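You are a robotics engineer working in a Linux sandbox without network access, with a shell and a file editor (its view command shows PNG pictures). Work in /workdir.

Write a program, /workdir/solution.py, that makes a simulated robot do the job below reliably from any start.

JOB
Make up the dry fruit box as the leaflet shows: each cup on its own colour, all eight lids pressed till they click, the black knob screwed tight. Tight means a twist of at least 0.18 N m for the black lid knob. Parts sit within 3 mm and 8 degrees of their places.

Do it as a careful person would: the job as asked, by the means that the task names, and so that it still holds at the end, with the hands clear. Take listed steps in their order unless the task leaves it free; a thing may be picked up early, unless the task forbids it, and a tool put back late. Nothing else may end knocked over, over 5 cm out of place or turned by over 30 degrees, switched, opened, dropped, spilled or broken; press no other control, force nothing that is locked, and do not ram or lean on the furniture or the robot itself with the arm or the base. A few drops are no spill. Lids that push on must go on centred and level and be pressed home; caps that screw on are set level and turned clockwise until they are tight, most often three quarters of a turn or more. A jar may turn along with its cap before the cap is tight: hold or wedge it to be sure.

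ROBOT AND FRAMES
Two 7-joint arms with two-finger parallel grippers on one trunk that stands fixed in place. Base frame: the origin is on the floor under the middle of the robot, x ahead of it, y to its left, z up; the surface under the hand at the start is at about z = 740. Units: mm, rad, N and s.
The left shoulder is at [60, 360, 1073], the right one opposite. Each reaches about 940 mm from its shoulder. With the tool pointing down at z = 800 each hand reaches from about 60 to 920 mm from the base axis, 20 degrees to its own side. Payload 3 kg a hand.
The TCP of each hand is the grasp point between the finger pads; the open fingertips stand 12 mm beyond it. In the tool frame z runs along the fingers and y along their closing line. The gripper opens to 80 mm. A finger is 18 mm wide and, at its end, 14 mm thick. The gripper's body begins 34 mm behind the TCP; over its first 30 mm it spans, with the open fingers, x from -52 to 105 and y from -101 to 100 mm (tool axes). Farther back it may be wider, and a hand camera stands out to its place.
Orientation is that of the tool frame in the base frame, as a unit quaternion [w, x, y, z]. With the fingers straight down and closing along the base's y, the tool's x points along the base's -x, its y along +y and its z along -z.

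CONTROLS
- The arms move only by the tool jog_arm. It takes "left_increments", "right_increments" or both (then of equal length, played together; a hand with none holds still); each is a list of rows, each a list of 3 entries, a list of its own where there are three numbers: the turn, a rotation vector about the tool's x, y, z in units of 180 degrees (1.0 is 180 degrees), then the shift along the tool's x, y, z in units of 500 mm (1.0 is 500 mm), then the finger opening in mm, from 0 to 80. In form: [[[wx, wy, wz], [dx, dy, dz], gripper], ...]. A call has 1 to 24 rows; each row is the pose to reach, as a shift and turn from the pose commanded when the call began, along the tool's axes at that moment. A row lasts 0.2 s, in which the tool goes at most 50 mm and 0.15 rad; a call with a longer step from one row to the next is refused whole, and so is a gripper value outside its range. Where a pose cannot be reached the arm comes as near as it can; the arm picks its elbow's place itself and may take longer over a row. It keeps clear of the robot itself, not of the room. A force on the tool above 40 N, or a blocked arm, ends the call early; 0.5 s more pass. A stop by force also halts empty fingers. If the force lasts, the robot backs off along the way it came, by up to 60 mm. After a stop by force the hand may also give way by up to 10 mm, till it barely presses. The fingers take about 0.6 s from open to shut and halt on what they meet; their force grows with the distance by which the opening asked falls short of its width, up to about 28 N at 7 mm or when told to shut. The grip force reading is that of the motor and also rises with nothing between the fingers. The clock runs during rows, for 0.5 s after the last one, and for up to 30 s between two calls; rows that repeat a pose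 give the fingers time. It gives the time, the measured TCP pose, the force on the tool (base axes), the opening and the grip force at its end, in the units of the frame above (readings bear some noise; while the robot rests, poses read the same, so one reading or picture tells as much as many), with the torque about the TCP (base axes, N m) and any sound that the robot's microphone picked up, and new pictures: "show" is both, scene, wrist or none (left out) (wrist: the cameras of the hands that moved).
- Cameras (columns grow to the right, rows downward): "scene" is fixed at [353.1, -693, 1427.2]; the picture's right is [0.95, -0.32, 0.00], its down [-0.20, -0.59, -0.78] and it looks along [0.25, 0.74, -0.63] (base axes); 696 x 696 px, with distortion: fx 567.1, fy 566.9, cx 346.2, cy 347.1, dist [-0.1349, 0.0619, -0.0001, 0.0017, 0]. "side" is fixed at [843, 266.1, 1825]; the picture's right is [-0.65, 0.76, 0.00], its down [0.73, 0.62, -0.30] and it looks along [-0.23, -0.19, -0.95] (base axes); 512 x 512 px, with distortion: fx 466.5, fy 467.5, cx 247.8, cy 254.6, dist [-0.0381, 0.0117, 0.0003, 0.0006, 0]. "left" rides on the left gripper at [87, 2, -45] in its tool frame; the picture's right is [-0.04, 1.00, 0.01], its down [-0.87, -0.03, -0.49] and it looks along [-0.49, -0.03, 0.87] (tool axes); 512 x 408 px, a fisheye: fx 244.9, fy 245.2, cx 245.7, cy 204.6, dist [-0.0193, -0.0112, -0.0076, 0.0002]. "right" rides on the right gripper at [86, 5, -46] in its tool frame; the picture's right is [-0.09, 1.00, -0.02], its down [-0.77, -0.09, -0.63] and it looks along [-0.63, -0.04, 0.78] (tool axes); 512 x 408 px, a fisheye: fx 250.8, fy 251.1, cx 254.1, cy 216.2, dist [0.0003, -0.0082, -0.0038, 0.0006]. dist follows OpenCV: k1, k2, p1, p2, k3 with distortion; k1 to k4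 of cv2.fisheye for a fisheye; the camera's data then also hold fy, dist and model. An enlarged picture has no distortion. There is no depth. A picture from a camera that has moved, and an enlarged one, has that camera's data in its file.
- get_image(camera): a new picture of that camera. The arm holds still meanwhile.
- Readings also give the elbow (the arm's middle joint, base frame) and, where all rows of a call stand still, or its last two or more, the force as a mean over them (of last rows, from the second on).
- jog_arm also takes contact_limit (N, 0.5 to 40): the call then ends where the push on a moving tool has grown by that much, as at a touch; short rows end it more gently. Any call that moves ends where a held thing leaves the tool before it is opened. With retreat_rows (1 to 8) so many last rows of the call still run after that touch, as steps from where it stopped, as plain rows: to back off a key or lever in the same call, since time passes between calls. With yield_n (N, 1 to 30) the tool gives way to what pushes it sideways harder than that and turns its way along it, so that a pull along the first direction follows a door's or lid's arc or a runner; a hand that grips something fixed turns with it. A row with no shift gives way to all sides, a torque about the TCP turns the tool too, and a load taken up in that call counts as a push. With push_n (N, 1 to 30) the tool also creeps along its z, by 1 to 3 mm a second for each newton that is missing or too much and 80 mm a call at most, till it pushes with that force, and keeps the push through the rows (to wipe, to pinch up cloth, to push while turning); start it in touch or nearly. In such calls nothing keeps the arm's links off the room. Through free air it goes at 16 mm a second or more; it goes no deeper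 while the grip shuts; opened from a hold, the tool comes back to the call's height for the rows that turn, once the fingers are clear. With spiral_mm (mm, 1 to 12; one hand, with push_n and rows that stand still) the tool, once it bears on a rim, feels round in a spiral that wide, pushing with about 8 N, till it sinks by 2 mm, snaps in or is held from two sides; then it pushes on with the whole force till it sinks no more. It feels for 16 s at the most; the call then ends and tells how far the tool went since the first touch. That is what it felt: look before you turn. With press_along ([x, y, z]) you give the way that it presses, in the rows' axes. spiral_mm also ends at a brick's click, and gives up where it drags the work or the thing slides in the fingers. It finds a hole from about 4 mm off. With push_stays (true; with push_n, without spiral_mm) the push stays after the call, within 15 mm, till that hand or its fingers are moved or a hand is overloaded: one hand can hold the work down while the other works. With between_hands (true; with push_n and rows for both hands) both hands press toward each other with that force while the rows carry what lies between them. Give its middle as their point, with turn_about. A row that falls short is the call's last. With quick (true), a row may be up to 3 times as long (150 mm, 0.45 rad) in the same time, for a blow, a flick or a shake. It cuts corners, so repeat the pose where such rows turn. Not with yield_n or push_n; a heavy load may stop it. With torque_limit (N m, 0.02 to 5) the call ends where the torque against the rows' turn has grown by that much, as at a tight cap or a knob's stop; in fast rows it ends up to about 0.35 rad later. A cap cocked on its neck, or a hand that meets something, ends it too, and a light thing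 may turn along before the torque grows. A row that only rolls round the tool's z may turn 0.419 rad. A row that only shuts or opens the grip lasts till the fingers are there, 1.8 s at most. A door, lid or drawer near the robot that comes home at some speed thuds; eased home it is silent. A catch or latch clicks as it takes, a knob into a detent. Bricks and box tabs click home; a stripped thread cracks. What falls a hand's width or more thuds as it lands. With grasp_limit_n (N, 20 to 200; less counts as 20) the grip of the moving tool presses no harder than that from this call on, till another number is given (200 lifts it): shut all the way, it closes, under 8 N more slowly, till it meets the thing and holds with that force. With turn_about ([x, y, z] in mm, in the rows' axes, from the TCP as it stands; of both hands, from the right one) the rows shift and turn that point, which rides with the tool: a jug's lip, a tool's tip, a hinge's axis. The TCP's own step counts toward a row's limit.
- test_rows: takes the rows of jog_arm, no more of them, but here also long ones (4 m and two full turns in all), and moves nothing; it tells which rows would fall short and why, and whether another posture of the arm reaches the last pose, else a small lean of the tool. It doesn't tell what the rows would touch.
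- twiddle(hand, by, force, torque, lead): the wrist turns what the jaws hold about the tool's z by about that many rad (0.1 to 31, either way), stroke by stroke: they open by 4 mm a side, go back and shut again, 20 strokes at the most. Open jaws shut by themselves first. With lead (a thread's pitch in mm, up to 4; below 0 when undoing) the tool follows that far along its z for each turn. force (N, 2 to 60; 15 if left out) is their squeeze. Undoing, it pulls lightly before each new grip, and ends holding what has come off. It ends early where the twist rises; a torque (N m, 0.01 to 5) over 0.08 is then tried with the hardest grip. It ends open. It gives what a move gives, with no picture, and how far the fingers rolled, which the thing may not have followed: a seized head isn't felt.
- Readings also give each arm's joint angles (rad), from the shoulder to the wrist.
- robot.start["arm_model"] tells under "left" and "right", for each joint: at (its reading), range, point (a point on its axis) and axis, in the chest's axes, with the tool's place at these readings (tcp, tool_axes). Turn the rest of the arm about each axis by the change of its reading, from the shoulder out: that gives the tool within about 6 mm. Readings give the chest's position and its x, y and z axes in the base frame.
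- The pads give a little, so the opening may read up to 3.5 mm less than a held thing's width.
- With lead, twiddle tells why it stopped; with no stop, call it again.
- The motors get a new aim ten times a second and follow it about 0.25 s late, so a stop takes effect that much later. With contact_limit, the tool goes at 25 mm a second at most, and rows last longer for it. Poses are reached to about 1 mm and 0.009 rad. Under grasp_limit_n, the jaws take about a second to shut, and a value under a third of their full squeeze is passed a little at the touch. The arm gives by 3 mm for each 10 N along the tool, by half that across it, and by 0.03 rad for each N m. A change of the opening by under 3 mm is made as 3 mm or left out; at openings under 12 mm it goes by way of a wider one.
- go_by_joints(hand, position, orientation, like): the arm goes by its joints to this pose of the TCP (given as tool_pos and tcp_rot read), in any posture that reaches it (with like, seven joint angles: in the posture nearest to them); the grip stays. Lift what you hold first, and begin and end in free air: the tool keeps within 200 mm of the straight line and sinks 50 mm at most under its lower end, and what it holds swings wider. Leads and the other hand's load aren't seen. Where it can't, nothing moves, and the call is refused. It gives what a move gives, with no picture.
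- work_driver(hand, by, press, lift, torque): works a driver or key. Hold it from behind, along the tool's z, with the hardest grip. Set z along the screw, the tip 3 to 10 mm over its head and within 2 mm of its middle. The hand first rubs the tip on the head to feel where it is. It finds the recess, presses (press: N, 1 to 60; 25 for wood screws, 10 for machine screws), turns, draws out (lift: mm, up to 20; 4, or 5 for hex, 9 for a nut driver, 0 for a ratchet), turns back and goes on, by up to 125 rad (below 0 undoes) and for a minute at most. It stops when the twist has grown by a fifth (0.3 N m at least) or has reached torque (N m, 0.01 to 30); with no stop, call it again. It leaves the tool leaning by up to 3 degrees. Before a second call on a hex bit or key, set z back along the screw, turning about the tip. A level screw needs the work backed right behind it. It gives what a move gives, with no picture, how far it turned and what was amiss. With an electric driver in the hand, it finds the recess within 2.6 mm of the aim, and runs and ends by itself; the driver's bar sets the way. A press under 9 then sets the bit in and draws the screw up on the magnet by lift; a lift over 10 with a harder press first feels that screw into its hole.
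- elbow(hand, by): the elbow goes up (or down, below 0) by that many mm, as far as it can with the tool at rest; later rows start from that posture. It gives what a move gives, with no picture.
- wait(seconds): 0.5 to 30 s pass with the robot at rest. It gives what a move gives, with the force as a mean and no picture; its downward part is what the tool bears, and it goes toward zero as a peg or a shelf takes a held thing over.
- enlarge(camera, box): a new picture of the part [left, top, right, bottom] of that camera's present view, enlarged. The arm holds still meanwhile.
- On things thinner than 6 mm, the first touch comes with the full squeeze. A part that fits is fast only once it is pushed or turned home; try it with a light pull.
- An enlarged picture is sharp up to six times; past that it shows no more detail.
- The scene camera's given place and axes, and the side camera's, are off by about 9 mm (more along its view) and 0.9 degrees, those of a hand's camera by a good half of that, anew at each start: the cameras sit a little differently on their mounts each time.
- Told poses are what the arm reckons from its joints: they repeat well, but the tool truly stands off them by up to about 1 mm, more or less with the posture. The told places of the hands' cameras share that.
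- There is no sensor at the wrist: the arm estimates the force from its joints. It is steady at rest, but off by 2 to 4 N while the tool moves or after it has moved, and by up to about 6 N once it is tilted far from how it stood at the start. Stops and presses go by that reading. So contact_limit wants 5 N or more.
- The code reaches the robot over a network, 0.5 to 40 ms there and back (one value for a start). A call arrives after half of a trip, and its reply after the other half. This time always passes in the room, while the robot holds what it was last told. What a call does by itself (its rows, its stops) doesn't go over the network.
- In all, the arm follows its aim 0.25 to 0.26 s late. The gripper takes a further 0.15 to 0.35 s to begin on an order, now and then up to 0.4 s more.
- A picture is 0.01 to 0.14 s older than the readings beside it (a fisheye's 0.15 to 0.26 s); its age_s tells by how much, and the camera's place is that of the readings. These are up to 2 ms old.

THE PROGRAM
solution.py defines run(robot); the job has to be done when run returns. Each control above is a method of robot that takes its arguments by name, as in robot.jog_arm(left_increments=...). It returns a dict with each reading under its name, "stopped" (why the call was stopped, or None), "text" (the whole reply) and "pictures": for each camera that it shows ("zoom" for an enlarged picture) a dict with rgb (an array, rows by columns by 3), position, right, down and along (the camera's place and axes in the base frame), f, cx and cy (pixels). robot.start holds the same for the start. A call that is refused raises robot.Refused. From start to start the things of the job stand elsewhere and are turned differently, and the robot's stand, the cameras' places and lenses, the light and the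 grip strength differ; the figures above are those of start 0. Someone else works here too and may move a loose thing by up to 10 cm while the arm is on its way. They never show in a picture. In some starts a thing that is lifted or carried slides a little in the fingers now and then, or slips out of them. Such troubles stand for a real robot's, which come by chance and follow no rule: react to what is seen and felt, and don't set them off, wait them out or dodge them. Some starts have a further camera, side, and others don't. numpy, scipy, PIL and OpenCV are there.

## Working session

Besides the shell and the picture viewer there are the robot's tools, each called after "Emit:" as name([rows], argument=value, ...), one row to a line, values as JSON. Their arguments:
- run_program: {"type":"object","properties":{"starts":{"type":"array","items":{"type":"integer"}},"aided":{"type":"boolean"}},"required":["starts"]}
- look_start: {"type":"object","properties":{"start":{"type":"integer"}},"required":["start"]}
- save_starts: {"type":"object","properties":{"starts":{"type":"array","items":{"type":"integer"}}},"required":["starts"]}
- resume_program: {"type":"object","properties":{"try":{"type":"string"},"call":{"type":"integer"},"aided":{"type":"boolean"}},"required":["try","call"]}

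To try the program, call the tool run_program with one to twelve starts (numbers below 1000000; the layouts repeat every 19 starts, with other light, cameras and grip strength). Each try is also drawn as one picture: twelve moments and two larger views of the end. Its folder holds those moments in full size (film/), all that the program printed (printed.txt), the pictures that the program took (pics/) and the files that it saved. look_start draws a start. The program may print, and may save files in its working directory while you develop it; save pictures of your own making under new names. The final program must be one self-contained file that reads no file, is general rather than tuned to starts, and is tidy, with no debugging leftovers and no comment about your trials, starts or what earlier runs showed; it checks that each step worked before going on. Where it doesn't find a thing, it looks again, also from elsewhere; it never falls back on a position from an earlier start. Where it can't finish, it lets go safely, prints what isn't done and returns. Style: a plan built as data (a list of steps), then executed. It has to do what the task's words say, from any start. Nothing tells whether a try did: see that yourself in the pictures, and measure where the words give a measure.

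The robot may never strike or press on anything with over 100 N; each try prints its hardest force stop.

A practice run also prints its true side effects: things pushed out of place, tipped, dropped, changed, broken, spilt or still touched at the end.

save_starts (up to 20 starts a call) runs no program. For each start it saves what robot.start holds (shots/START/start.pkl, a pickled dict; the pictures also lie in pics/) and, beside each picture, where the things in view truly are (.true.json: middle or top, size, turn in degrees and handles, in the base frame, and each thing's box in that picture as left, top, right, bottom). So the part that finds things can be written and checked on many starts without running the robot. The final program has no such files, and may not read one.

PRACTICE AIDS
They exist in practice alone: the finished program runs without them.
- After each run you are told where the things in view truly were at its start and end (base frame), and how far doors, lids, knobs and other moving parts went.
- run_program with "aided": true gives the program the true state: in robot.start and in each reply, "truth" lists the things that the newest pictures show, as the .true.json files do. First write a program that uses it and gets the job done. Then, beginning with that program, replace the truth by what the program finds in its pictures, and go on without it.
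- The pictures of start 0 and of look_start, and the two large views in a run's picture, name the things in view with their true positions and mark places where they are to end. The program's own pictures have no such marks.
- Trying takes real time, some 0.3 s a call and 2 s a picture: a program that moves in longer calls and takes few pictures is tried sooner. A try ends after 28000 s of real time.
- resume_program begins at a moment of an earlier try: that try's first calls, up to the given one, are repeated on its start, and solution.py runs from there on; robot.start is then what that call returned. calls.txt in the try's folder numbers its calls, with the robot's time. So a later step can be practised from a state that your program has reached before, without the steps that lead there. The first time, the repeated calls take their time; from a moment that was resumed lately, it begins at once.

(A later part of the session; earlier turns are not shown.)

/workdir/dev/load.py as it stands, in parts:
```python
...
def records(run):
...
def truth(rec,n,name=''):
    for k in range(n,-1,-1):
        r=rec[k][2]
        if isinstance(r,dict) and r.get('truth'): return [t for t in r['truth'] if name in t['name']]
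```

```bash
cd /workdir; cat src/h_job.py
```

```text
# ---------------------------------------------------------------- the job

@dataclass(frozen=True)
class Step:
    kind: str           # the part
    seat: str           # the colour of the seat that it belongs to
    finish: str         # how it is made fast: the name of a method of Job

    @property
    def part(self):
        return self.kind, self.seat if self.kind == "cup" else ""

    @property
    def loose_fit(self):
        return self.finish in ("set_in", "slip_on")

    def __str__(self):
        return {"cup": f"{self.seat} cup", "lid": f"lid of the {self.seat} cup", "cover": "window lid"}.get(self.kind, self.kind)


LEAFLET = (("red",), ("blue", "yellow"), ("purple", "orange"), ("white", "green"))
PLAN = [Step(kind, seat, finish) for seats in LEAFLET
        for kind, finish in (("cup", "set_in"), ("lid", "click_on")) for seat in seats]
PLAN += [Step("cover", "", "click_on"), Step("collar", "", "slip_on"), Step("knob", "", "screw_on")]

BASES = {"lid": "cup", "collar": "cover", "knob": "collar"}     # what each part goes on
TIGHT = .18     # N m


def brought(thing, goal):
    """The least motion that takes the thing to the goal's place and axis."""
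    return pose(goal.foot, rot(swing(thing.axis, goal.axis))) @ pose(-thing.foot)


@contextmanager
def noting_snag(thing, stance):
    """After a trouble, the thing is next taken along another line."""
    try:
        yield
    except Trouble:
        thing.snags += (stance.T[:3, 1],)
        raise


class Job:
    ATTEMPTS = 6

    def __init__(self, robot):
        self.robot = robot
        self.arms = [Arm(robot, side) for side in ("left", "right")]
        self.bench = Bench(self.arms, [step.part for step in PLAN])
        self.arm = None
        self.box_lost = False
        self.load = None        # the thing in the fingers, placed in the tool frame

    @property
    def held(self):
        return replace(self.load, T=self.arm.T @ self.load.T)

    @property
    def holding(self):
        return bool(self.load) and self.arm.width > KINDS[self.load.kind].width * self.load.scale - 6 and self.arm.squeeze > 8

    def prepare(self):
        bench = self.bench
        self.persist("finding the box", bench.find_box)
        bench.survey(least=4)
        bench.mark_out()
        for t in bench.loose: print('FOUND', t.kind, t.colour, t.foot.round(1), round(np.degrees(t.tilt)), round(t.match, 2))  #dev
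        print('LACK', bench.lacking())  #dev
        for arm in self.arms:
            self.persist(f"truing up the {arm.side} camera", bench.true_up, arm)

    def sight(self, step):
        """Measures anew what the part is to go on, from the hand that holds the part; gives its place."""
        bench, arm = self.bench, self.arm
        view = arm.look() if step.kind == "cover" or bench.covered else arm.look(bench.box.point(20), 110)
        view.held = self.held if step.kind != "cover" else None
        if not bench.track_box(view):
            self.box_lost = True
            raise Trouble("the box is not where it was")
        if step.kind in BASES:
            base = bench.place_of(BASES[step.kind], step.seat)
            view = arm.look(base.hub, 42 if step.kind == "lid" else 28)
            view.held = self.held
            seen = settle(base, view, leeway(10, 1.5), reach=4.)
            print('sight', base.kind, (seen.foot - base.foot).round(1), round(seen.match, 2))  #dev
            if seen.match > .55:
                bench.box = bench.box.moved(seen.foot - base.foot)
        return bench.place_of(step.kind, step.seat)

    # -- taking

    def choose(self, step):
        """Of the things that would do, the one nearest to the box that has given the least trouble."""
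        bench = self.bench
        if not any(thing.part == step.part for thing in bench.loose):
            bench.survey()
        things = [thing for thing in bench.loose if thing.part == step.part]
        if not things:
            raise Trouble("it is not to be seen")
        return min(things, key=lambda thing: (len(thing.snags) // 2, norm(thing.foot - bench.box.foot)))

    def hover(self, thing, goal):
        """Brings a hand over the thing, and looks; gives the route for the thing as it is seen from there."""
        bench = self.bench
        for _ in range(4):
            bench.make_room(thing)
            route = Planner(bench, thing).route(goal)
            if route.cost > AWKWARD:
                route = Planner(bench, thing, thorough=True).route(goal)
            if route.cost == np.inf:
                thing.snags += (UP, UP)
                raise Trouble("no hand can get at it")
            print('route', route.arm.side, round(route.cost, 1), 'final' if route.put.thing is goal else route.put.thing.foot.round(), 'gaps', round(route.take.gap, 1), round(route.put.gap, 1), route.grip.pitch, route.grip.shift, route.grip.short)  #dev
            self.arm = route.arm
            with noting_snag(thing, route.take):
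                bench.travel(self.arm, shifted(route.take.T, HOVER * way_out(route.take.T)))
            seen = bench.examine(thing, self.arm.look(thing.hub, girth(thing) + 24))
            if not seen:
                bench.loose.remove(thing)
                bench.survey(thing.hub)
                raise Trouble("it is no longer where it was")
            motion = brought(thing, seen)
            close = norm(seen.hub - thing.hub) < 7 and norm(seen.axis - thing.axis) < .08
            thing.T = seen.T
            if close:
                route.take.T = motion @ route.take.T
                return route
        raise Trouble("the pictures of it do not agree")

    def take(self, thing, stance):
        arm, width = self.arm, KINDS[thing.kind].width * thing.scale
        out = way_out(stance.T)
        top = underside(thing)[:, 2].max() if thing.tilt > .7 else thing.point(KINDS[thing.kind].bulk[-1][1])[2]
        depth = top - carried(stance.T, hand_points(width)[0])[:, 2].min() + 4 + girth(thing) * .3 * (thing.tilt > .1)
        arm.move(shifted(stance.T, depth * out), opening=width + 8 + 2 * np.clip(stance.gap - 2.5, -1.5, 4), step=20, rest=2)
        if all(arm.move(stance.T, step=5, contact_limit=limit)["stopped"] and norm((arm.T - stance.T)[:3, 3]) > 2 for limit in (7, 8)):
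            raise Trouble("the fingers met something on their way down")
        arm.move(arm.aim, opening=width - 9, rest=4)
        print('grip', round(arm.width - width, 1), (arm.T - stance.T)[:3, 3].round(1))  #dev
        if not -5 < arm.width - width < 2.5:
            raise Trouble("the fingers did not close on it")
        load = replace(thing, T=np.linalg.inv(arm.T) @ thing.T, snags=())
        load = load.turned_to(unit(load.axis * [1, 0, 1]))      # the pads square it and centre it
        self.load = load.moved(load.foot * [0, -1, 0])
        self.bench.loose.remove(thing)
        if arm.move(shifted(arm.aim, 24 * out), step=8)["stopped"] or not self.holding:
            raise Trouble("it did not come up with the hand")

    def check_grip(self):
        """Measures how the part sits in the fingers."""
        arm, held = self.arm, self.held
        view = arm.look() if held.kind == "cover" else arm.look(held.hub, girth(held) + 16)
        slid = [held.moved(-UP * drop) for drop in range(2, 15, 2)]
        kept = settle(held, view, leeway(3, 6), slid, reach=2.)
        axes = [rot(arm.T[:3, 1] * angle) @ held.axis for angle in (-.3, -.15, .15, .3)]
        free = settle(kept, view, leeway(3, 6, turn=.2 * arm.T[:3, 1]), map(kept.turned_to, axes), reach=4.)
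        print('in hand', (kept.foot - held.foot).round(1), round(kept.match, 2), np.degrees(swing(held.axis, free.axis) @ arm.T[:3, :3]).round(1), round(free.match, 2), 'foot', carried(np.linalg.inv(arm.T), kept.foot).round(1))  #dev
        seen = free if free.match > kept.match + .08 and norm(free.axis - kept.axis) * girth(held) > .9 else kept
        if seen.match < .45:
            raise Trouble("it does not sit in the fingers as it should")
        self.load = replace(seen, T=np.linalg.inv(arm.T) @ seen.T)

    def let_go(self, spare=8.):
        """Opens the fingers and draws the hand back; gives the thing as it was left."""
        arm, thing = self.arm, self.held
        arm.move(arm.aim, opening=KINDS[thing.kind].width * thing.scale + spare, rest=4)
        self.load = None
        out = way_out(arm.aim)
        arm.move(shifted(arm.aim, 8 * out), shifted(arm.aim, 20 * out), shifted(arm.aim, HOVER * out), step=22)
        arm.move(arm.aim, opening=WIDE)
        return thing

    def lower(self, goal, start, beyond=1.):
        """Lowers the part to the goal, slowly from start mm above it; gives how far it stayed short."""
        arm, bench = self.arm, self.bench
        T = brought(self.held, goal) @ arm.T
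        entry = max(start + 4, bench.box.point(BOX_RIM)[2] + 5 - goal.foot[2] if bench.in_box(goal.hub) else 0)
        arm.move(at_height(T, max(arm.aim[2, 3], T[2, 3] + entry)), shifted(T, UP * entry), step=15, rest=1)
        for height, step, limit in ((start, 5, 8), (-beyond, 2, 6), (-beyond, 1.5, 9)):
            if self.holding and self.held.foot[2] - goal.foot[2] > height + 2.5:
                T = shifted(arm.aim, goal.foot - self.held.foot)
                arm.move(at_height(T, arm.aim[2, 3] - .5), shifted(T, UP * height), step=step, contact_limit=limit)
                print('lower', (self.held.foot - goal.foot).round(1))  #dev
        if not self.holding:
            raise Trouble("it left the fingers")
        return self.held.foot[2] - goal.foot[2]

    def fetch(self, thing, step):
        """Ends with the thing in the fingers, over its place."""
        for _ in range(5):
            goal = self.bench.place_of(step.kind, step.seat)
            route = self.hover(thing, goal)
            with noting_snag(thing, route.take):
                self.take(thing, route.take)
            final = route.put.thing is goal
            rise = {"cup": 72, "lid": 55, "cover": 30, "collar": 50, "knob": 40}[step.kind] if final else 48
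            self.bench.travel(self.arm, shifted(route.put.T, UP * rise * self.bench.scale), self.held)
            self.check_grip()
            if final:
                return
            place = replace(thing, T=route.put.T @ np.linalg.inv(route.take.T) @ thing.T)
            self.lower(self.bench.on_board(place) if thing.tilt > .7 else route.put.thing, 6, 2.5)
            thing = self.let_go()
            self.bench.loose.append(thing)
        raise Trouble("it cannot be brought to its place")

    # -- making parts fast

    def press(self, force, rows, **options):
        arm = self.arm
        return arm.play([arm.aim] * rows, push_n=force, press_along=(-arm.aim[2, :3]).round(3).tolist(), **options)

    def set_in(self, goal):
        short = self.lower(goal, 15)
        if short > 16:
            raise Trouble("something is in its way")
        if short > 3.5:
            self.press(6, 4, spiral_mm=3)
            print('pressed', (self.held.foot - goal.foot).round(1))  #dev
        self.let_go(3.)

    def click_on(self, goal):
        clicks = self.arm.clicks
        if self.lower(goal, 12) < 12:
            for options in ({}, {"spiral_mm": 3}):
                self.press(28, 12, **options)
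                print('pressed', (self.held.foot - goal.foot).round(1))  #dev
                if self.arm.clicks > clicks and (options or self.held.foot[2] < goal.foot[2] + 2):
                    self.let_go()
                    return
        raise Trouble("it did not click")

    def slip_on(self, goal):
        if self.lower(goal, 25) > 3:
            self.press(8, 6, spiral_mm=3)
            print('pressed', (self.held.foot - goal.foot).round(1))  #dev
        if self.held.foot[2] > goal.foot[2] + 10:
            raise Trouble("it does not go over the stud")
        self.let_go()

    def screw_on(self, goal):
        arm = self.arm
        arm.wind_back(2.8)
        if self.lower(goal, THREAD + 8, 0) > THREAD + 5:
            raise Trouble("it does not sit on the stud")
        arm.turn(2.8, push_n=4)
        for _ in range(8):
            if arm.twiddle(by=25, force=20, torque=.07, lead=LEAD)["stopped"] and self.tighten():
                self.let_go()
                return
        arm.twiddle(by=-31, force=60, lead=-LEAD)
        raise Trouble("it does not get tight")

    def tighten(self):
        """Turns the knob on in short steps, pushing so that the box stays; tells whether the twist was enough."""
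        arm = self.arm
        arm.wind_back(2.)
        idle = np.mean([arm.turn(.08) for _ in range(8)])
        arm.move(arm.aim, opening=0, rest=6)
        twists = []
        while len(twists) < 3 or len(twists) < 14 and np.mean(twists[-3:]) < 1.5 * TIGHT:
            twists.append(arm.turn(.08, push_n=8) - idle)
        twist = np.mean(twists[-3 if len(twists) < 14 else -8:])
        print('twists', round(idle, 2), np.round(twists, 2))  #dev
        print(f"knob: twist {twist:.2f} N m")
        return twist > 1.1 * TIGHT

    # -- doing a step, and doing it again

    def attempt(self, step):
        bench = self.bench
        thing = self.choose(step)
        if step.loose_fit and bench.in_place(thing, step.seat):
            bench.loose.remove(thing)
        else:
            self.fetch(thing, step)
            getattr(self, step.finish)(self.sight(step))
            self.confirm(step)
        bench.done.append((step.kind, step.seat))
        bench.wanted -= Counter([step.part])

    def confirm(self, step):
        """Looks at the part that the hand has just left; one that gave no click or twist has to be seen in its place."""
        goal = self.bench.place_of(step.kind, step.seat)
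        view = self.arm.look() if step.kind == "cover" else self.arm.look(goal.hub, girth(goal) + 20)
        seen = settle(goal, view, leeway(6, .5))
        free = settle(seen, view, leeway(6, 4, .2), [goal.turned_to(axis).moved(UP * 4) for axis in leanings(.18, 12)])
        print('PLACED', step, (seen.foot - goal.foot).round(1), round(seen.match, 2), 'free', round(np.degrees(free.tilt)), round(free.foot[2] - goal.foot[2]), round(free.match, 2))  #dev
        if free.match > seen.match + .12:
            seen = free
        if step.loose_fit and (seen.match < .42 or not self.bench.in_place(seen, step.seat)):
            self.bench.loose += [replace(seen, tint=tint_of(seen, view))] * (seen.match > .6)
            self.bench.survey(goal.hub)
            raise Trouble("it does not sit in its place")

    def put_down(self):
        """Leaves what the hand holds on a free part of the board."""
        arm, bench = self.arm, self.bench
        arm.move(shifted(arm.aim, UP * 30), step=10)
        for place, yaw in itertools.product(Planner(bench, self.held).resting_places(), (0, .8, -.8)):
            T = pose(place.foot, rot(UP * yaw)) @ pose(-self.held.foot) @ arm.T
            if self.holding and arm.strain(T) < 3:
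                bench.travel(arm, shifted(T, UP * (50 + self.held.foot[2] - lowest(self.held))), self.held)
                self.lower(bench.on_board(self.held), 15, 15)
                bench.loose.append(self.let_go())
                return

    def recover(self):
        """Frees the hand after a trouble, and looks for what has been lost."""
        arm, bench = self.arm, self.bench
        if self.holding:
            with suppress(Trouble):
                self.put_down()
        if self.holding:
            arm.move(at_height(arm.aim, bench.board), step=5, contact_limit=7)
        if arm:
            lost, self.load = self.load, None
            arm.move(arm.aim, opening=arm.width + 8 * (arm.squeeze > 8), rest=3)
            arm.move(shifted(arm.aim, way_out(arm.aim) * 40), step=15)
            where = arm.T[:3, 3]
            if self.box_lost:
                self.box_lost = False
                bench.refind_box()
            if lost:
                bench.survey(where)

    def persist(self, name, action, *arguments):
        for _ in range(self.ATTEMPTS):
            try:
                return action(*arguments)
            except (Trouble, self.robot.Refused) as trouble:
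                print(f"{name}: {trouble}")
                print('TROUBLE', name, trouble)  #dev
                self.recover()
        raise Trouble(f"{name} failed {self.ATTEMPTS} times")


def run(robot):
    job, steps = Job(robot), list(PLAN)
    try:
        job.prepare()
        while steps:
            print('STEP', steps[0])  #dev
            job.persist(steps[0], job.attempt, steps[0])
            steps.pop(0)
        print("The box is made up.")
    except (Trouble, robot.Refused) as trouble:
        print(f"Stopped: {trouble}. Not done: {', '.join(map(str, steps))}.")
    for arm in job.arms:
        arm.park()
```

```bash
cd /workdir; cat dev/rec.py dev/load.py dev/resume.py dev/ed.py dev/plan.py dev/t3.py dev/odd.py
```

```text
# ---- development shim
import pickle as _pk, traceback as _tb, time as _tm
class _Rec:
    def __init__(s, robot):
        s._r = robot; s.start = robot.start; s.Refused = robot.Refused
        s._f = open('rec.pkl', 'wb'); _pk.dump(('start', {}, s._pack(robot.start)), s._f); s.n = 0
    def _pack(s, r):
        r = dict(r); r['pictures'] = {c: {**p, 'rgb': cv2.imencode('.png', p['rgb'])[1]} for c, p in r.get('pictures', {}).items()}
        return r
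    def __getattr__(s, name):
        def call(**kw):
            s.n += 1
            try: r = getattr(s._r, name)(**kw)
            except s.Refused as e:
                _pk.dump((name, kw, str(e)), s._f); print('#%d REFUSED' % s.n, e); raise
            _pk.dump((name, kw, s._pack(r)), s._f); s._f.flush()
            if 't' in r:
                h = kw.get('hand') or ('left' if 'left_increments' in kw else 'right')
                extra = [l for l in r['text'].split('\n') if not l.startswith(('left_', 'right_', 'chest', 't:')) and 'joints allow' not in l]
                o = {k: v for k, v in kw.items() if 'incr' not in k and k != 'press_along'}
                extra = [re.sub(r"stopped in row (\d+) .*force on the tool changed.*", r'touch@\1', l) for l in extra]
                print('  #%d' % s.n, r['t'], h[0], r[h + '_tool_pos'], 'F', r[h + '_wrist_force'], 'Tz', r[h + '_torque'][2], 'w', r[h + '_gripper_width'], r[h + '_grip_force'], o or '', extra or '')
            else: print('  #%d' % s.n, name)
            return r
        return call
_run = run
def run(robot):
    t = _tm.process_time()
    try: _run(_Rec(robot))
    except Exception: print(_tb.format_exc())
    print('cpu', round(_tm.process_time() - t)); print('\n' * 3000)
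import pickle,cv2,numpy as np,glob,sys,re
sys.path.insert(0,'/workdir/dev')
from sheet import sheet
np.set_printoptions(suppress=True,linewidth=200,precision=2)
def records(run):
    out=[]
    with open(glob.glob(f'/workdir/runs/{run}/rec.pkl')[0],'rb') as f:
        while True:
            try: n,kw,r=pickle.load(f)
            except EOFError: break
            if isinstance(r,dict):
                for p in r['pictures'].values(): p['rgb']=cv2.imdecode(p['rgb'],-1)
            out.append((n,kw,r))
    return out
class Fake:
    class Refused(Exception): pass
    def __init__(s,rec): s.start=rec[0][2]
def src(g,pat='*'):
    for f in sorted(glob.glob(f'/workdir/src/{pat}.py')): exec(compile(open(f).read(),f,'exec'),g)
def draw(v, Ps, k=2, col=(0,255,255)):
    im = cv2.resize(v.rgb, None, fx=k, fy=k, interpolation=cv2.INTER_CUBIC)
    for P in Ps:
        for u in v.project(P):
            if np.abs(u).max()<3000: cv2.circle(im, tuple(np.round(((u + .5) * k - .5)*4).astype(int)), 6, col, -1, cv2.LINE_AA, 2)
    return im
def tagged(run,g):
    rec=records(run); rb=Fake(rec); A={s:g['Arm'](rb,s) for s in ('left','right')}; out=[]; tag=''
    for l in open(f'/workdir/runs/{run}/printed.txt'):
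        m=re.match(r'  #(\d+) (enlarge|get_image)',l)
        if m:
            last=[r for n,kw,r in rec[:int(m[1])] if isinstance(r,dict) and 't' in r][-1]
            for a in A.values(): a.read(last)
            n,kw,r=rec[int(m[1])]; v=g['View'](list(r['pictures'].values())[0],A[kw['camera']]); v.tag=tag.strip(); v.n=int(m[1]); out.append(v)
        elif not l.startswith('  #'): tag=l
    return rec,A,out
def recal(run,g,tag='cal'):
    """Calibration from the recorded box views of a run."""
    rec,A,V=tagged(run,g); b=g['Bench'](list(A.values()))
    it=iter(V); b.look_down=lambda *a,**k: next(it)
    for a in A.values():
        a.move=lambda *x,**k: None; a.look=lambda *x,**k: next(it)
    import io,contextlib
    with contextlib.redirect_stdout(io.StringIO()): b.find_box()
    return rec,A,list(it),b
class End(BaseException): pass
class Replay(Fake):
    def __init__(s,rec,stop=None): s.rec=rec; s.start=rec[0][2]; s.n=0; s.stop=stop or len(rec)-1
    def __getattr__(s,name):
        def call(**kw):
            s.n+=1
            if s.n>s.stop: raise End()
            n,k,r=s.rec[s.n]
            if n!=name: raise End(f'diverged at {s.n}: {name} vs {n}')
            if isinstance(r,str): raise s.Refused(r)
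            return r
        return call
def replay(run,stop=None,quiet=True):
    """Runs the try's own program on its record, up to a call; gives its globals, job, views by call, record, frames."""
    import io,contextlib,types
    rec=records(run); code=open(f'/workdir/dev/builds/{run[:3]}.py').read().split('# ---- development shim')[0]
    m=types.ModuleType('sol'); sys.modules['sol']=m; g=m.__dict__; exec(compile(code,'sol','exec'),g)
    rb=Replay(rec,stop); views={}; init=g['View'].__init__; jobs=[]; jinit=g['Job'].__init__
    def vi(s,*a,**k):
        init(s,*a,**k)
        if len(a)<3: views[rb.n]=s
    g['View'].__init__=vi; g['Job'].__init__=lambda s,r:(jobs.append(s),jinit(s,r))[1]
    frames={}
    try:
        with contextlib.redirect_stdout(io.StringIO()) if quiet else contextlib.nullcontext(): g['run'](rb)
    except End as e:
        if str(e): print(e)
        tb=e.__traceback__
        while tb: frames[tb.tb_frame.f_code.co_name]=tb.tb_frame.f_locals; tb=tb.tb_next
    g['View'].__init__=init
    return g,jobs[0],views,rec,frames
def truth(rec,n,name=''):
    for k in range(n,-1,-1):
        r=rec[k][2]
        if isinstance(r,dict) and r.get('truth'): return [t for t in r['truth'] if name in t['name']]
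"""usage: resume.py run call 'code'  -> writes solution.py that restores the job's state and runs code"""
from load import *
import subprocess,base64
rn,n,code=sys.argv[1],int(sys.argv[2]),sys.argv[3]
g,job,V,rec,fr=replay(rn,n); b=job.bench
th=lambda t:t and (t.kind,t.T,t.colour,t.match,tuple(getattr(t,'tint',())))
st=dict(rec[0][2]); st.pop('truth',0); st['pictures']={c:{**st['pictures'][c],'rgb':None} for c in ('left','right')}
S=dict(start=st,me=[a.mount_error for a in job.arms],op=[a.opening for a in job.arms],box=b.box.T,s=b.scale,loose=[th(t) for t in b.loose],load=th(job.load),arm=job.arm and job.arm.side,
 b={k:getattr(b,k) for k in ('board','frame','seat_colours','done','wanted','area','back')},last={**[r for _,_,r in rec[:n+1] if isinstance(r,dict) and 't' in r][-1],'pictures':0,'truth':0})
for i,a in enumerate(job.arms):
    rows=[kw[a.side+'_increments'] for _,kw,_ in rec[:n+1] if a.side+'_increments' in kw]; S['op'][i]=rows[-1][-1][2]
subprocess.run('/workdir/dev/build.sh'); s=open('/workdir/solution.py').read()
new=f'''
def restore(robot):
    import pickle,base64
    S=pickle.loads(base64.b64decode({base64.b64encode(pickle.dumps(S))!r}))
    for p in S['start']['pictures'].values(): p['rgb']=np.zeros((408,512,3),np.uint8)
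    robot.start=S['start']; job=Job(robot); b=job.bench; b.__dict__.update(S['b'])
    for a,m,o in zip(job.arms,S['me'],S['op']):
        a.mount_error=m; a.opening=o; a.read(S['last']); a.aim=a.T
        if a.side==S['arm']: job.arm=a
    b.box=Thing('box',box_shape([None]*7),S['box'],S['s'])
    th=lambda t:t and replace(b.part(t[0],t[1]),colour=t[2],match=t[3],tint=t[4])
    b.loose=list(map(th,S['loose'])); job.load=th(S['load']); return job
def run(robot):
    job=restore(robot); b=bench=job.bench; todo=PLAN[len(b.done):]; step=todo[0]; goal=b.place_of(step.kind,step.seat)
    def do(s): print('STEP',s); job.persist(s,job.attempt,s)
    def drop(s,off,up=0):
        print('STEP',s); job.fetch(job.choose(s),s); a=job.arm; a.move(shifted(a.aim,[*off,up]),rest=1); a.move(a.aim,opening=a.width+12,rest=5); print('TROUBLE dropped on purpose'); job.recover()
'''+''.join('    '+l+'\n' for l in code.split('\n'))
s=s.replace('# ---- development shim',new+'# ---- development shim'); open('/workdir/solution.py','w').write(s)
open(sorted(glob.glob('/workdir/dev/builds/*'))[-1],'w').write(s)
def sub(f,a,b):
    f='/workdir/src/'+f; s=open(f).read(); assert s.count(a)==1,(f,s.count(a),a); open(f,'w').write(s.replace(a,b,1))
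def span(f,a,z,b):
    """Replaces from a up to (not including) z; z=None: to the end."""
    f='/workdir/src/'+f; s=open(f).read(); i=s.index(a); j=len(s) if z is None else s.index(z,i+1); open(f,'w').write(s[:i]+b+s[j:])
"""Offline planner test: layouts from the printed logs."""
from load import *
src(globals())
import time
start=pickle.load(open('/workdir/shots/0/start.pkl','rb'))
class R(Fake):
    def __init__(s): s.start=start
def layout(d):
    txt=open(d+'/printed.txt').read()
    m=re.search(r'\[\(array\(\[(.*?)\]\), np.float64\((.*?)\)',txt); foot=np.array(eval(m[1])); s=float(m[2])
    P=[(k,c,np.array(p.split(),float),int(t)) for k,c,p,t in re.findall(r'FOUND (\w+) (\w*) ?\[(.*?)\] (\d+)',txt)]
    return foot,s,P
def dump(run):
    g,job,V,rec,fr=replay(run,int(re.findall(r'#(\d+)',open(f'/workdir/runs/{run}/printed.txt').read().split('LACK')[0])[-1]))
    b=job.bench; pickle.dump(dict(T=b.box.T,s=b.scale,board=b.board,col=b.seat_colours,P=[(t.kind,t.colour,t.T) for t in b.loose]),open(f'/workdir/dev/lay/{int(run.split("start")[1])%19}.pkl','wb'))
def setup(L,M=np.eye(4)):
    job=Job(R()); b=job.bench
    b.box=Thing('box',box_shape([None]*7),M@L['T'],L['s']); b.frame=b.box.T; b.board=L['board']+M[2,3]; b.seat_colours=L['col']
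    b.loose=[replace(b.part(k,M@T),colour=c) for k,c,T in L['P']]; b.mark_out(); return job
def play(job,show=6):
    b=job.bench; out=[]
    for step in PLAN:
        t=job.choose(step); b.loose.remove(t); legs=[]; t0=time.time(); p=t.foot
        for _ in range(4):
            goal=b.place_of(step.kind,step.seat); r=Planner(b,t).route(goal); th=r.cost>AWKWARD
            if th: r=Planner(b,t,True).route(goal)
            legs.append((r,th))
            if not r.arm or r.put.thing is goal: break
            t=r.put.thing
        if max(r.cost for r,_ in legs)>show+3*(step.kind=='cup') or legs[0][1]:
            out.append(f"{step.kind}{step.seat[:1]}@{p[0]:.0f},{p[1]:.0f}:"+'>'.join('NONE' if not r.arm else f"{'T'*bool(th)}{r.arm.side[0]}{r.cost:.0f}(p{r.grip.pitch:.1f} g{r.take.gap:.0f}/{r.put.gap:.0f})" for r,th in legs)+(f' {time.time()-t0:.0f}s' if time.time()-t0>8 else ''))
        b.done.append((step.kind,step.seat)); b.wanted-=Counter([step.part])
    return out
from plan import *
L=pickle.load(open('lay/6.pkl','rb')); L['P']=[(k,c,pose([691.7,-416.5,775.9],rot([3.13,0,0])) if k=='knob' else T) for k,c,T in L['P']]; pickle.dump(L,open('lay/6.pkl','wb'))
L=pickle.load(open('lay/16.pkl','rb'))
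if len(L['P'])<17: L['P'].append(('cup','red',pose([637,197,744.]))); pickle.dump(L,open('lay/16.pkl','wb'))
for f in sorted(glob.glob('lay/*')):
    j=setup(pickle.load(open(f,'rb'))); print(f,round(j.bench.back),play(j))
import subprocess,sys,re,glob
for l in subprocess.run(['python3','/workdir/dev/tab.py',*sys.argv[1:]],capture_output=True,text=True).stdout.split('\n'):
    f=lambda p:[float(x) for x in re.findall(p,l)]
    if l.startswith('=='):
        t=open('/workdir/runs/'+l[3:]+'/printed.txt').read()
        print(l,*[x[:150] for x in re.findall(r'^(?:LACK Counter\(\{|twists|Stopped|Trace|\w+Error|The box is made).*',t,re.M)],set(re.findall(r"heard: (?!snap')[^']*",t)) or ''); continue
    odd='!' in l or 'R g' in l or l.startswith('knob') or any(x<.7 for x in f(r' h\S+/(\S+)')) or any(x<.66 for x in f(r' b(0\S+)')) or any(x>8 for x in f(r'\|[lr]([\d.]+)')) or any(x<.55 for x in f(r'P\[.*?\] (\S+)')) or any(x>4 for x in f(r'free (\d+)')) or len(f(r' p(-?\d\S*)'))>1 or any(x<-4 for x in f(r' h(\S+)/'))
    if odd: print(l.replace(' free ',' f'))
```

```bash
cd /workdir; grep -v '^$' runs/018_start25/printed.txt | grep -v '^  #' | grep -v '    ex' | head -60 | cut -c1-200; tail -30 solution.py | head -3; grep -n -A14 "^def run(robot):" solution.py | sed -n 16,40p | cut -c1-250
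```

```text
PLACED white cup [ 0.2 -0.1  1.8] 0.47 free 12 3 0.83
TROUBLE it does not sit in its place
STEP white cup
route left 5.9 final gaps 0.6 2.1 0.25 0 6
white cup: it is no longer where it was
TROUBLE white cup it is no longer where it was
route left 5.7 final gaps 0.5 2.1 0.25 0 6
white cup: it is no longer where it was
TROUBLE white cup it is no longer where it was
route left 5.6 final gaps 1.2 2.1 0.25 0 6
white cup: it is no longer where it was
TROUBLE white cup it is no longer where it was
route left 6.0 final gaps 0.6 2.1 0.25 0 6
route left 7.7 final gaps 0.3 2.1 0.25 0 6
white cup: it is no longer where it was
TROUBLE white cup it is no longer where it was
route left 5.9 final gaps 0.8 2.1 0.25 0 6
grip -4.5 [ 1.   0.7 -0.1]
in hand [-1.7 -2.5 -1.2] 0.79 [0.  0.1 0. ] 0.8 foot [-11.   -0.3  32.7]
track box [-1.1 -1.5 -0.5] -0.0 0.87
lower [ 0.2 -0.4 14.7]
lower [-0.7 -0.4  3.3]
lower [-0.6 -0.5  3.3]
PLACED white cup [ 1.5 -0.  -1.3] 0.69 free 1 -3 0.64
STEP green cup
route right 7.3 final gaps 93.1 -1.9 -0.12 4.5 6
grip -0.7 [ 0.7 -0.3  0.2]
in hand [-0.4 -0.1 -0.3] 0.87 [ 0.   0.2 -0. ] 0.87 foot [ 7.1  0.4 33.7]
TROUBLE dropped on purpose
STEP green cup
green cup: it is not to be seen
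TROUBLE green cup it is not to be seen
green cup: it is not to be seen
TROUBLE green cup it is not to be seen
green cup: it is not to be seen
TROUBLE green cup it is not to be seen
green cup: it is not to be seen
TROUBLE green cup it is not to be seen
green cup: it is not to be seen
TROUBLE green cup it is not to be seen
green cup: it is not to be seen
TROUBLE green cup it is not to be seen
Traceback (most recent call last):
  File "solution.py", line 1608, in run
    try: _run(_Rec(robot))
         ~~~~^^^^^^^^^^^^^
  File "solution.py", line 1574, in run
    drop(todo[1],(0,-25)); do(todo[1])
                           ~~^^^^^^^^^
  File "solution.py", line 1568, in do
    def do(s): print('STEP',s); job.persist(s,job.attempt,s)
                                ~~~~~~~~~~~^^^^^^^^^^^^^^^^^
  File "solution.py", line 1536, in persist
    raise Trouble(f"{name} failed {self.ATTEMPTS} times")
<run_path>.Trouble: green cup failed 6 times
cpu 292
import pickle as _pk, traceback as _tb, time as _tm
class _Rec:
    def __init__(s, robot):
--
1566:def run(robot):
1567-    job=restore(robot); b=bench=job.bench; todo=PLAN[len(b.done):]; step=todo[0]; goal=b.place_of(step.kind,step.seat)
1568-    def do(s): print('STEP',s); job.persist(s,job.attempt,s)
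1569-    def drop(s,off,up=0):
1570-        print('STEP',s); job.fetch(job.choose(s),s); a=job.arm; a.move(shifted(a.aim,[*off,up]),rest=1); a.move(a.aim,opening=a.width+12,rest=5); print('TROUBLE dropped on purpose'); job.recover()
1571-    try: job.confirm(step)
1572-    except Trouble as e: print('TROUBLE',e); job.recover()
1573-    do(step)
1574-    drop(todo[1],(0,-25)); do(todo[1])
1575-    drop(todo[2],(-25,-20)); do(todo[2])
1576-    drop(todo[3],(0,0)); do(todo[3])
1577-    drop(todo[4],(10,35)); do(todo[4])
1578-    drop(todo[5],(-40,-20),-10); do(todo[5])
1579-    do(todo[6])
1580-# ---- development shim
--
1606:def run(robot):
1607-    t = _tm.process_time()
1608-    try: _run(_Rec(robot))
1609-    except Exception: print(_tb.format_exc())
1610-    print('cpu', round(_tm.process_time() - t)); print('\n' * 3000)
```

```bash
cd /workdir; grep -v '^$' runs/018_start25/printed.txt | head -70 | cut -c1-170
```

```text
  #1 enlarge
PLACED white cup [ 0.2 -0.1  1.8] 0.47 free 12 3 0.83
  #2 646.8 r [614.2, 3.1, 1022.1] F [2.1, 0.4, -1.1] Tz -0.17 w 79.8 0.1  
  #3 enlarge
    ex cup  [ 799.  -180.7  763. ] 29 0.4 [200. 185. 166.] True True True
    ex cup  [ 788.8 -144.8  758.9] 6 0.42 [196. 182. 163.] True True True
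    ex cup  [ 657.5 -201.9  757.6] 28 0.17 [145. 118. 101.] True True True
    ex cup  [ 640.9 -216.8  756.7] 18 0.19 [150. 117. 101.] True True True
    ex lid  [ 804.3 -185.4  757.1] 33 0.3 [189. 175. 158.] True True True
    ex lid  [ 796.2 -149.5  755. ] 0 0.27 [194. 181. 161.] True True True
    ex lid  [ 643.  -211.2  755. ] 0 0.13 [151. 119. 100.] True True True
    ex collar  [ 610.5 -183.5  756.2] 27 0.27 [96. 82. 47.] True True True
    ex knob  [799.2 140.2 765.6] 71 0.23 [66. 61. 58.] True True False
    ex knob  [ 821.4 -147.6  766.9] 81 0.53 [215. 209. 192.] False True False
  #4 650.0 r [545.0, -46.0, 968.3] F [0.1, 0.2, 0.0] Tz -0.12 w 79.8 0.1  
  #5 enlarge
    ex knob  [ 482.3 -107.7  777. ] 74 0.45 [13. 10.  9.] True True True
    ex knob  [ 631.  -148.1  763.2] 24 0.39 [23. 21. 19.] True True True
    ex knob  [ 536.6 -182.9  774.2] 73 0.42 [20. 16. 11.] True True True
    ex knob  [515.2 -54.2 772.1] 70 0.43 [38. 27. 18.] True True True
    ex knob  [ 635.3 -151.4  771.3] 0 0.29 [23. 21. 20.] True True True
    ex knob  [ 496.1 -123.   770.1] 13 0.43 [18. 13. 11.] True True True
    ex knob  [ 573.1 -187.7  789.6] 80 0.45 [16. 13. 11.] True True True
    ex knob  [525.3 -48.6 785.5] 70 0.43 [28. 24. 21.] True True True
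    ex knob  [ 628.1 -134.7  797.4] 85 0.47 [26. 22. 15.] True True True
    ex knob  [ 509.9 -115.2  790.1] 70 0.5 [30. 17. 12.] True True True
    ex knob  [ 562.6 -168.7  791.2] 9 0.53 [18. 14. 11.] True True True
    ex knob  [504.1 -38.6 801.3] 90 0.46 [20. 18. 16.] True True True
    ex knob  [ 620.3 -136.1  804.3] 78 0.41 [23. 21. 22.] True True True
    ex knob  [ 553.6 -183.9  805.5] 92 0.48 [140. 135. 124.] False True True
    ex knob  [ 500.8 -136.7  810.6] 76 0.46 [21. 15. 12.] True True True
    ex knob  [506.5 -40.4 812.5] 97 0.43 [21. 19. 18.] True True True
    ex knob  [ 628.6 -151.4  805.5] 22 0.42 [22. 20. 17.] True True True
    ex knob  [ 560.3 -165.9  802.4] 0 0.41 [20. 16. 11.] True True True
    ex knob  [ 522.  -113.6  816.1] 80 0.46 [18. 12. 12.] True True True
    ex knob  [507.4 -40.6 816.4] 99 0.43 [22. 20. 18.] True True True
    ex knob  [ 636.1 -140.4  829.4] 76 0.49 [33. 28. 14.] True True True
    ex knob  [ 568.9 -173.8  827.7] 77 0.51 [17. 13. 14.] True True True
    ex knob  [ 505.6 -131.3  829. ] 73 0.46 [32. 20. 17.] True True True
    ex knob  [525.7 -54.7 816. ] 0 0.31 [22. 20. 17.] True True True
    ex knob  [400.2 -37.8 838.1] 86 0.23 [38. 34. 30.] True False False
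    ex knob  [ 617.1 -161.2  830.9] 94 0.46 [26. 25. 24.] True True True
    ex knob  [ 544.6 -166.7  834.2] 82 0.46 [34. 28. 19.] True True True
    ex knob  [515.  -58.2 842.9] 85 0.46 [36. 36. 30.] True True True
    ex knob  [419.3 -39.  834. ] 0 0.0 [70. 68. 67.] True False False
    ex knob  [ 608.  -129.5  833.5] 45 0.46 [22. 20. 19.] True True True
    ex knob  [537.7 -55.7 835.1] 17 0.49 [23. 21. 18.] True True True
    ex knob  [ 563.1 -145.8  834.6] 77 0.48 [20. 15. 12.] True True True
  #6 661.0 r [609.9, -59.8, 1025.0] F [1.2, 0.9, 0.0] Tz -0.21 w 79.8 0.0  
  #7 enlarge
    ex cup  [ 787.  -173.4  756.9] 0 0.36 [161. 149. 133.] True True True
    ex cup  [ 789.2 -139.2  758.8] 0 0.32 [159. 148. 132.] True True True
    ex cup  [ 620.  -321.7  758.9] 28 0.18 [136. 108.  91.] True True True
    ex cup  [ 853.2 -146.9  756.2] 8 0.34 [195. 186. 172.] True True True
    ex cup  [ 873.8 -118.9  764.5] 26 0.32 [152. 141. 124.] True True False
    ex lid  [ 800.3 -176.9  754.8] 35 0.33 [154. 143. 128.] True True True
    ex lid  [ 796.4 -144.7  753.1] 0 0.28 [161. 149. 133.] True True True
    ex lid  [ 617.3 -328.8  754.8] 25 0.16 [135. 106.  89.] True True True
    ex knob  [ 499.8 -122.8  765.5] 84 0.45 [41. 24. 13.] False True True
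    ex knob  [510.1 -53.8 771.1] 81 0.38 [27. 24. 21.] True True True
    ex knob  [ 507.6 -175.1  762.1] 68 0.46 [73. 67. 72.] True True True
    ex knob  [ 787.9 -151.8  765. ] 84 0.41 [200. 193. 177.] False True True
  #8 668.2 r [329.0, -540.3, 1100.1] F [-0.1, 1.6, -0.6] Tz 0.04 w 79.8 0.0  
  #9 672.1 l [576.0, -27.9, 1019.9] F [0.3, -0.5, -0.5] Tz -0.3 w 80.2 0.1  
  #10 enlarge
    ex cup  [523.4  -2.9 757. ] 13 0.18 [96. 81. 65.] True True True
    ex cup  [765.5 -66.8 757.9] 0 0.27 [173. 172. 157.] True True True
    ex lid  [ 386.  -164.1  755.4] 0 0.0 [51. 49. 44.] True True False
    ex lid  [501.8 -12.9 755.4] 9 0.13 [105.  87.  69.] True True True
    ex collar  [337.5 -14.9 763.3] 15 0.36 [41. 41. 41.] False True False
```

```bash
cd /workdir; grep -v '^$' runs/018_start25/printed.txt | grep -A5 '^route left' | grep -E "route|enlarge|ex cup white" | cut -c1-170; grep -v '^$' runs/018_start25/printed.txt | grep -A60 'dropped on purpose' | grep -E "enlarge|ex cup green" | cut -c1-150; grep -E "ex knob.* 0\.[7-9]" runs/018_start25/printed.txt | head -5
```

```text
route left 5.9 final gaps 0.6 2.1 0.25 0 6
  #28 enlarge
    ex cup white [609.6 -65.  766.6] 17 0.67 [195. 199. 190.] True True True
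route left 5.7 final gaps 0.5 2.1 0.25 0 6
  #38 enlarge
    ex cup white [608.4 -66.2 765.3] 16 0.65 [184. 188. 179.] True True True
route left 5.6 final gaps 1.2 2.1 0.25 0 6
  #48 enlarge
    ex cup white [608.4 -65.5 764.9] 15 0.67 [188. 192. 183.] True True True
route left 6.0 final gaps 0.6 2.1 0.25 0 6
  #58 enlarge
    ex cup white [608.5 -67.9 766.1] 21 0.73 [177. 181. 172.] True True True
route left 7.7 final gaps 0.3 2.1 0.25 0 6
  #60 enlarge
    ex cup white [608.9 -65.9 765.6] 15 0.6 [180. 183. 176.] True True True
route left 5.9 final gaps 0.8 2.1 0.25 0 6
  #70 enlarge
    ex cup white [608.5 -64.5 766.1] 16 0.7 [179. 183. 174.] True True True
  #100 enlarge
  #102 enlarge
    ex cup green [565.4 -46.1 761.8] 12 0.53 [45. 71. 41.] True True True
    ex cup green [645.3 -82.9 762.4] 22 0.37 [60. 62. 59.] False True True
    ex cup green [586.6 -16.8 757. ] 11 0.32 [52. 44. 34.] False True True
    ex cup green [ 508.9 -125.6  759.4] 12 0.38 [82. 76. 67.] False True True
    ex cup green [560.4 -45.4 777.4] 0 0.41 [38. 51. 35.] True True True
    ex cup green [ 637.9 -146.4  774.5] 26 0.31 [72. 67. 59.] False True True
    ex cup green [ 509.  -125.2  776.4] 0 0.28 [89. 75. 65.] False True True
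    ex cup green [ 554.1 -163.6  775.4] 0 0.27 [88. 84. 71.] False True True
    ex cup green [559.5 -45.2 785. ] 8 0.5 [33. 45. 29.] True True True
    ex cup green [634.3 -90.5 789.8] 27 0.41 [64. 64. 61.] False True True
    ex cup green [ 644.2 -127.8  785.2] 23 0.34 [79. 71. 65.] False True True
    ex cup green [ 598.2 -260.7  789.6] 28 0.21 [130. 105.  91.] False False True
    ex cup green [552.9 -49.7 794.1] 20 0.44 [34. 46. 30.] True True True
    ex cup green [632.4 -94.3 799.6] 0 0.28 [72. 66. 61.] False True True
    ex cup green [754.  -91.7 800.7] 32 0.29 [189. 179. 164.] False False True
    ex cup green [ 762.3 -139.   795.8] 26 0.38 [157. 144. 128.] False False False
    ex cup green [560.9 -47.4 803.8] 11 0.48 [31. 39. 28.] False True True
    ex cup green [ 745.2 -143.   806.3] 16 0.43 [158. 144. 129.] False False False
    ex cup green [ 409.5 -153.3  805.9] 29 0.12 [118.  88.  64.] False False True
    ex cup green [ 597.  -266.2  800.5] 0 0.18 [132. 107.  94.] False False False
    ex cup green [558.9 -53.1 817. ] 20 0.39 [32. 40. 28.] False True True
    ex cup green [ 752.3 -137.4  816.2] 16 0.52 [181. 171. 157.] False False False
    ex cup green [ 392.2 -140.6  814.2] 0 0.24 [147. 124.  79.] False False False
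    ex cup green [610.   76.9 814.2] 28 0.43 [102.  84.  69.] False False False
    ex cup green [567.6 -60.2 821. ] 10 0.39 [35. 45. 31.] True True True
    ex cup green [ 743.4 -136.7  824.7] 10 0.61 [194. 187. 170.] False False False
    ex cup green [ 606.5 -222.6  827.9] 27 0.23 [129. 106.  94.] False False True
    ex cup green [738.1 -94.5 825.4] 29 0.38 [194. 183. 168.] False False False
    ex cup green [578.4 -44.5 838.4] 26 0.42 [32. 38. 26.] False True True
    ex cup green [ 723.8 -136.4  840.3] 28 0.44 [178. 167. 152.] False False False
    ex cup green [728.8 -96.4 840.2] 31 0.39 [193. 181. 167.] False False False
    ex cup green [ 602.5 -221.   838.3] 23 0.22 [129. 105.  93.] False False True
  #104 enlarge
  #107 enlarge
    ex knob  [ 652.4 -163.1  764.7] 69 0.77 [33. 34. 35.] True True False
    ex knob  [ 699.1 -426.9  748.3] 48 0.87 [46. 44. 38.] True True True
    ex knob  [ 678.3 -422.9  762.6] 0 0.74 [36. 34. 31.] True True True
    ex knob  [ 424.1 -677.8  764.1] 71 0.7 [126. 147. 172.] False True False
    ex knob  [ 325.7 -654.6  763.8] 71 0.74 [131. 154. 181.] False True False
```

```bash
cd /workdir/dev; cat sheet.py; cat > t7.py <<'EOF'
from load import *
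rec=records('018_start25')
ims=[list(rec[n][2]['pictures'].values())[0]['rgb'] for n in (1,28,60,102)]
print([i.shape for i in ims])
cv2.imwrite('a.png',np.vstack([np.hstack([cv2.resize(i,(600,600)) for i in ims[:2]]),np.hstack([cv2.resize(i,(600,600)) for i in ims[2:]])])[...,::-1])
for n in (28,102):
    print([t for t in truth(rec,n) if 'white' in t['name'] or 'green' in t['name']])
EOF
python3 t7.py
```

```text
import sys,pickle,cv2,numpy as np
def sheet(ims,out,cols=3,size=512):
    t=[]
    for im in ims:
        k=size/max(im.shape[:2]); im=cv2.resize(im,None,fx=k,fy=k,interpolation=cv2.INTER_AREA if k<1 else cv2.INTER_CUBIC)
        c=np.zeros((size,size,3),np.uint8); c[:im.shape[0],:im.shape[1]]=im[:size,:size]; t.append(c)
    while len(t)%cols: t.append(np.zeros_like(t[0]))
    cv2.imwrite(out,np.vstack([np.hstack(t[i:i+cols]) for i in range(0,len(t),cols)])[...,::-1])
if __name__=='__main__':
    L=pickle.load(open(sys.argv[1],'rb'))
    idx=eval(sys.argv[2]); 
    sheet([list(L[i]['pics'].values())[0]['rgb'] for i in idx],'/workdir/dev/a.png',int(sys.argv[3]) if len(sys.argv)>3 else 3,int(sys.argv[4]) if len(sys.argv)>4 else 512)
[(512, 512, 3), (512, 512, 3), (512, 512, 3), (512, 512, 3)]
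[{'name': 'green melon seed cup', 'centre': [352.0, -437.0, 774.0], 'size': [50.0, 50.0, 31.0], 'yaw': 28.0, 'tilt': 0, 'foot_top_z': [758.0, 789.0]}, {'name': 'white date cup', 'centre': [612.0, -58.0, 782.0], 'size': [50.0, 50.0, 31.0], 'yaw': -173.0, 'tilt': 13, 'foot_top_z': [759.0, 805.0]}]
[{'name': 'green melon seed cup', 'centre': [560.0, -41.0, 787.0], 'size': [50.0, 50.0, 31.0], 'yaw': -45.0, 'tilt': 90, 'foot_top_z': [759.0, 814.0]}, {'name': 'white date cup', 'centre': [615.0, -55.0, 777.0], 'size': [50.0, 50.0, 31.0], 'yaw': -166.0, 'tilt': 0, 'foot_top_z': [762.0, 793.0]}]
```

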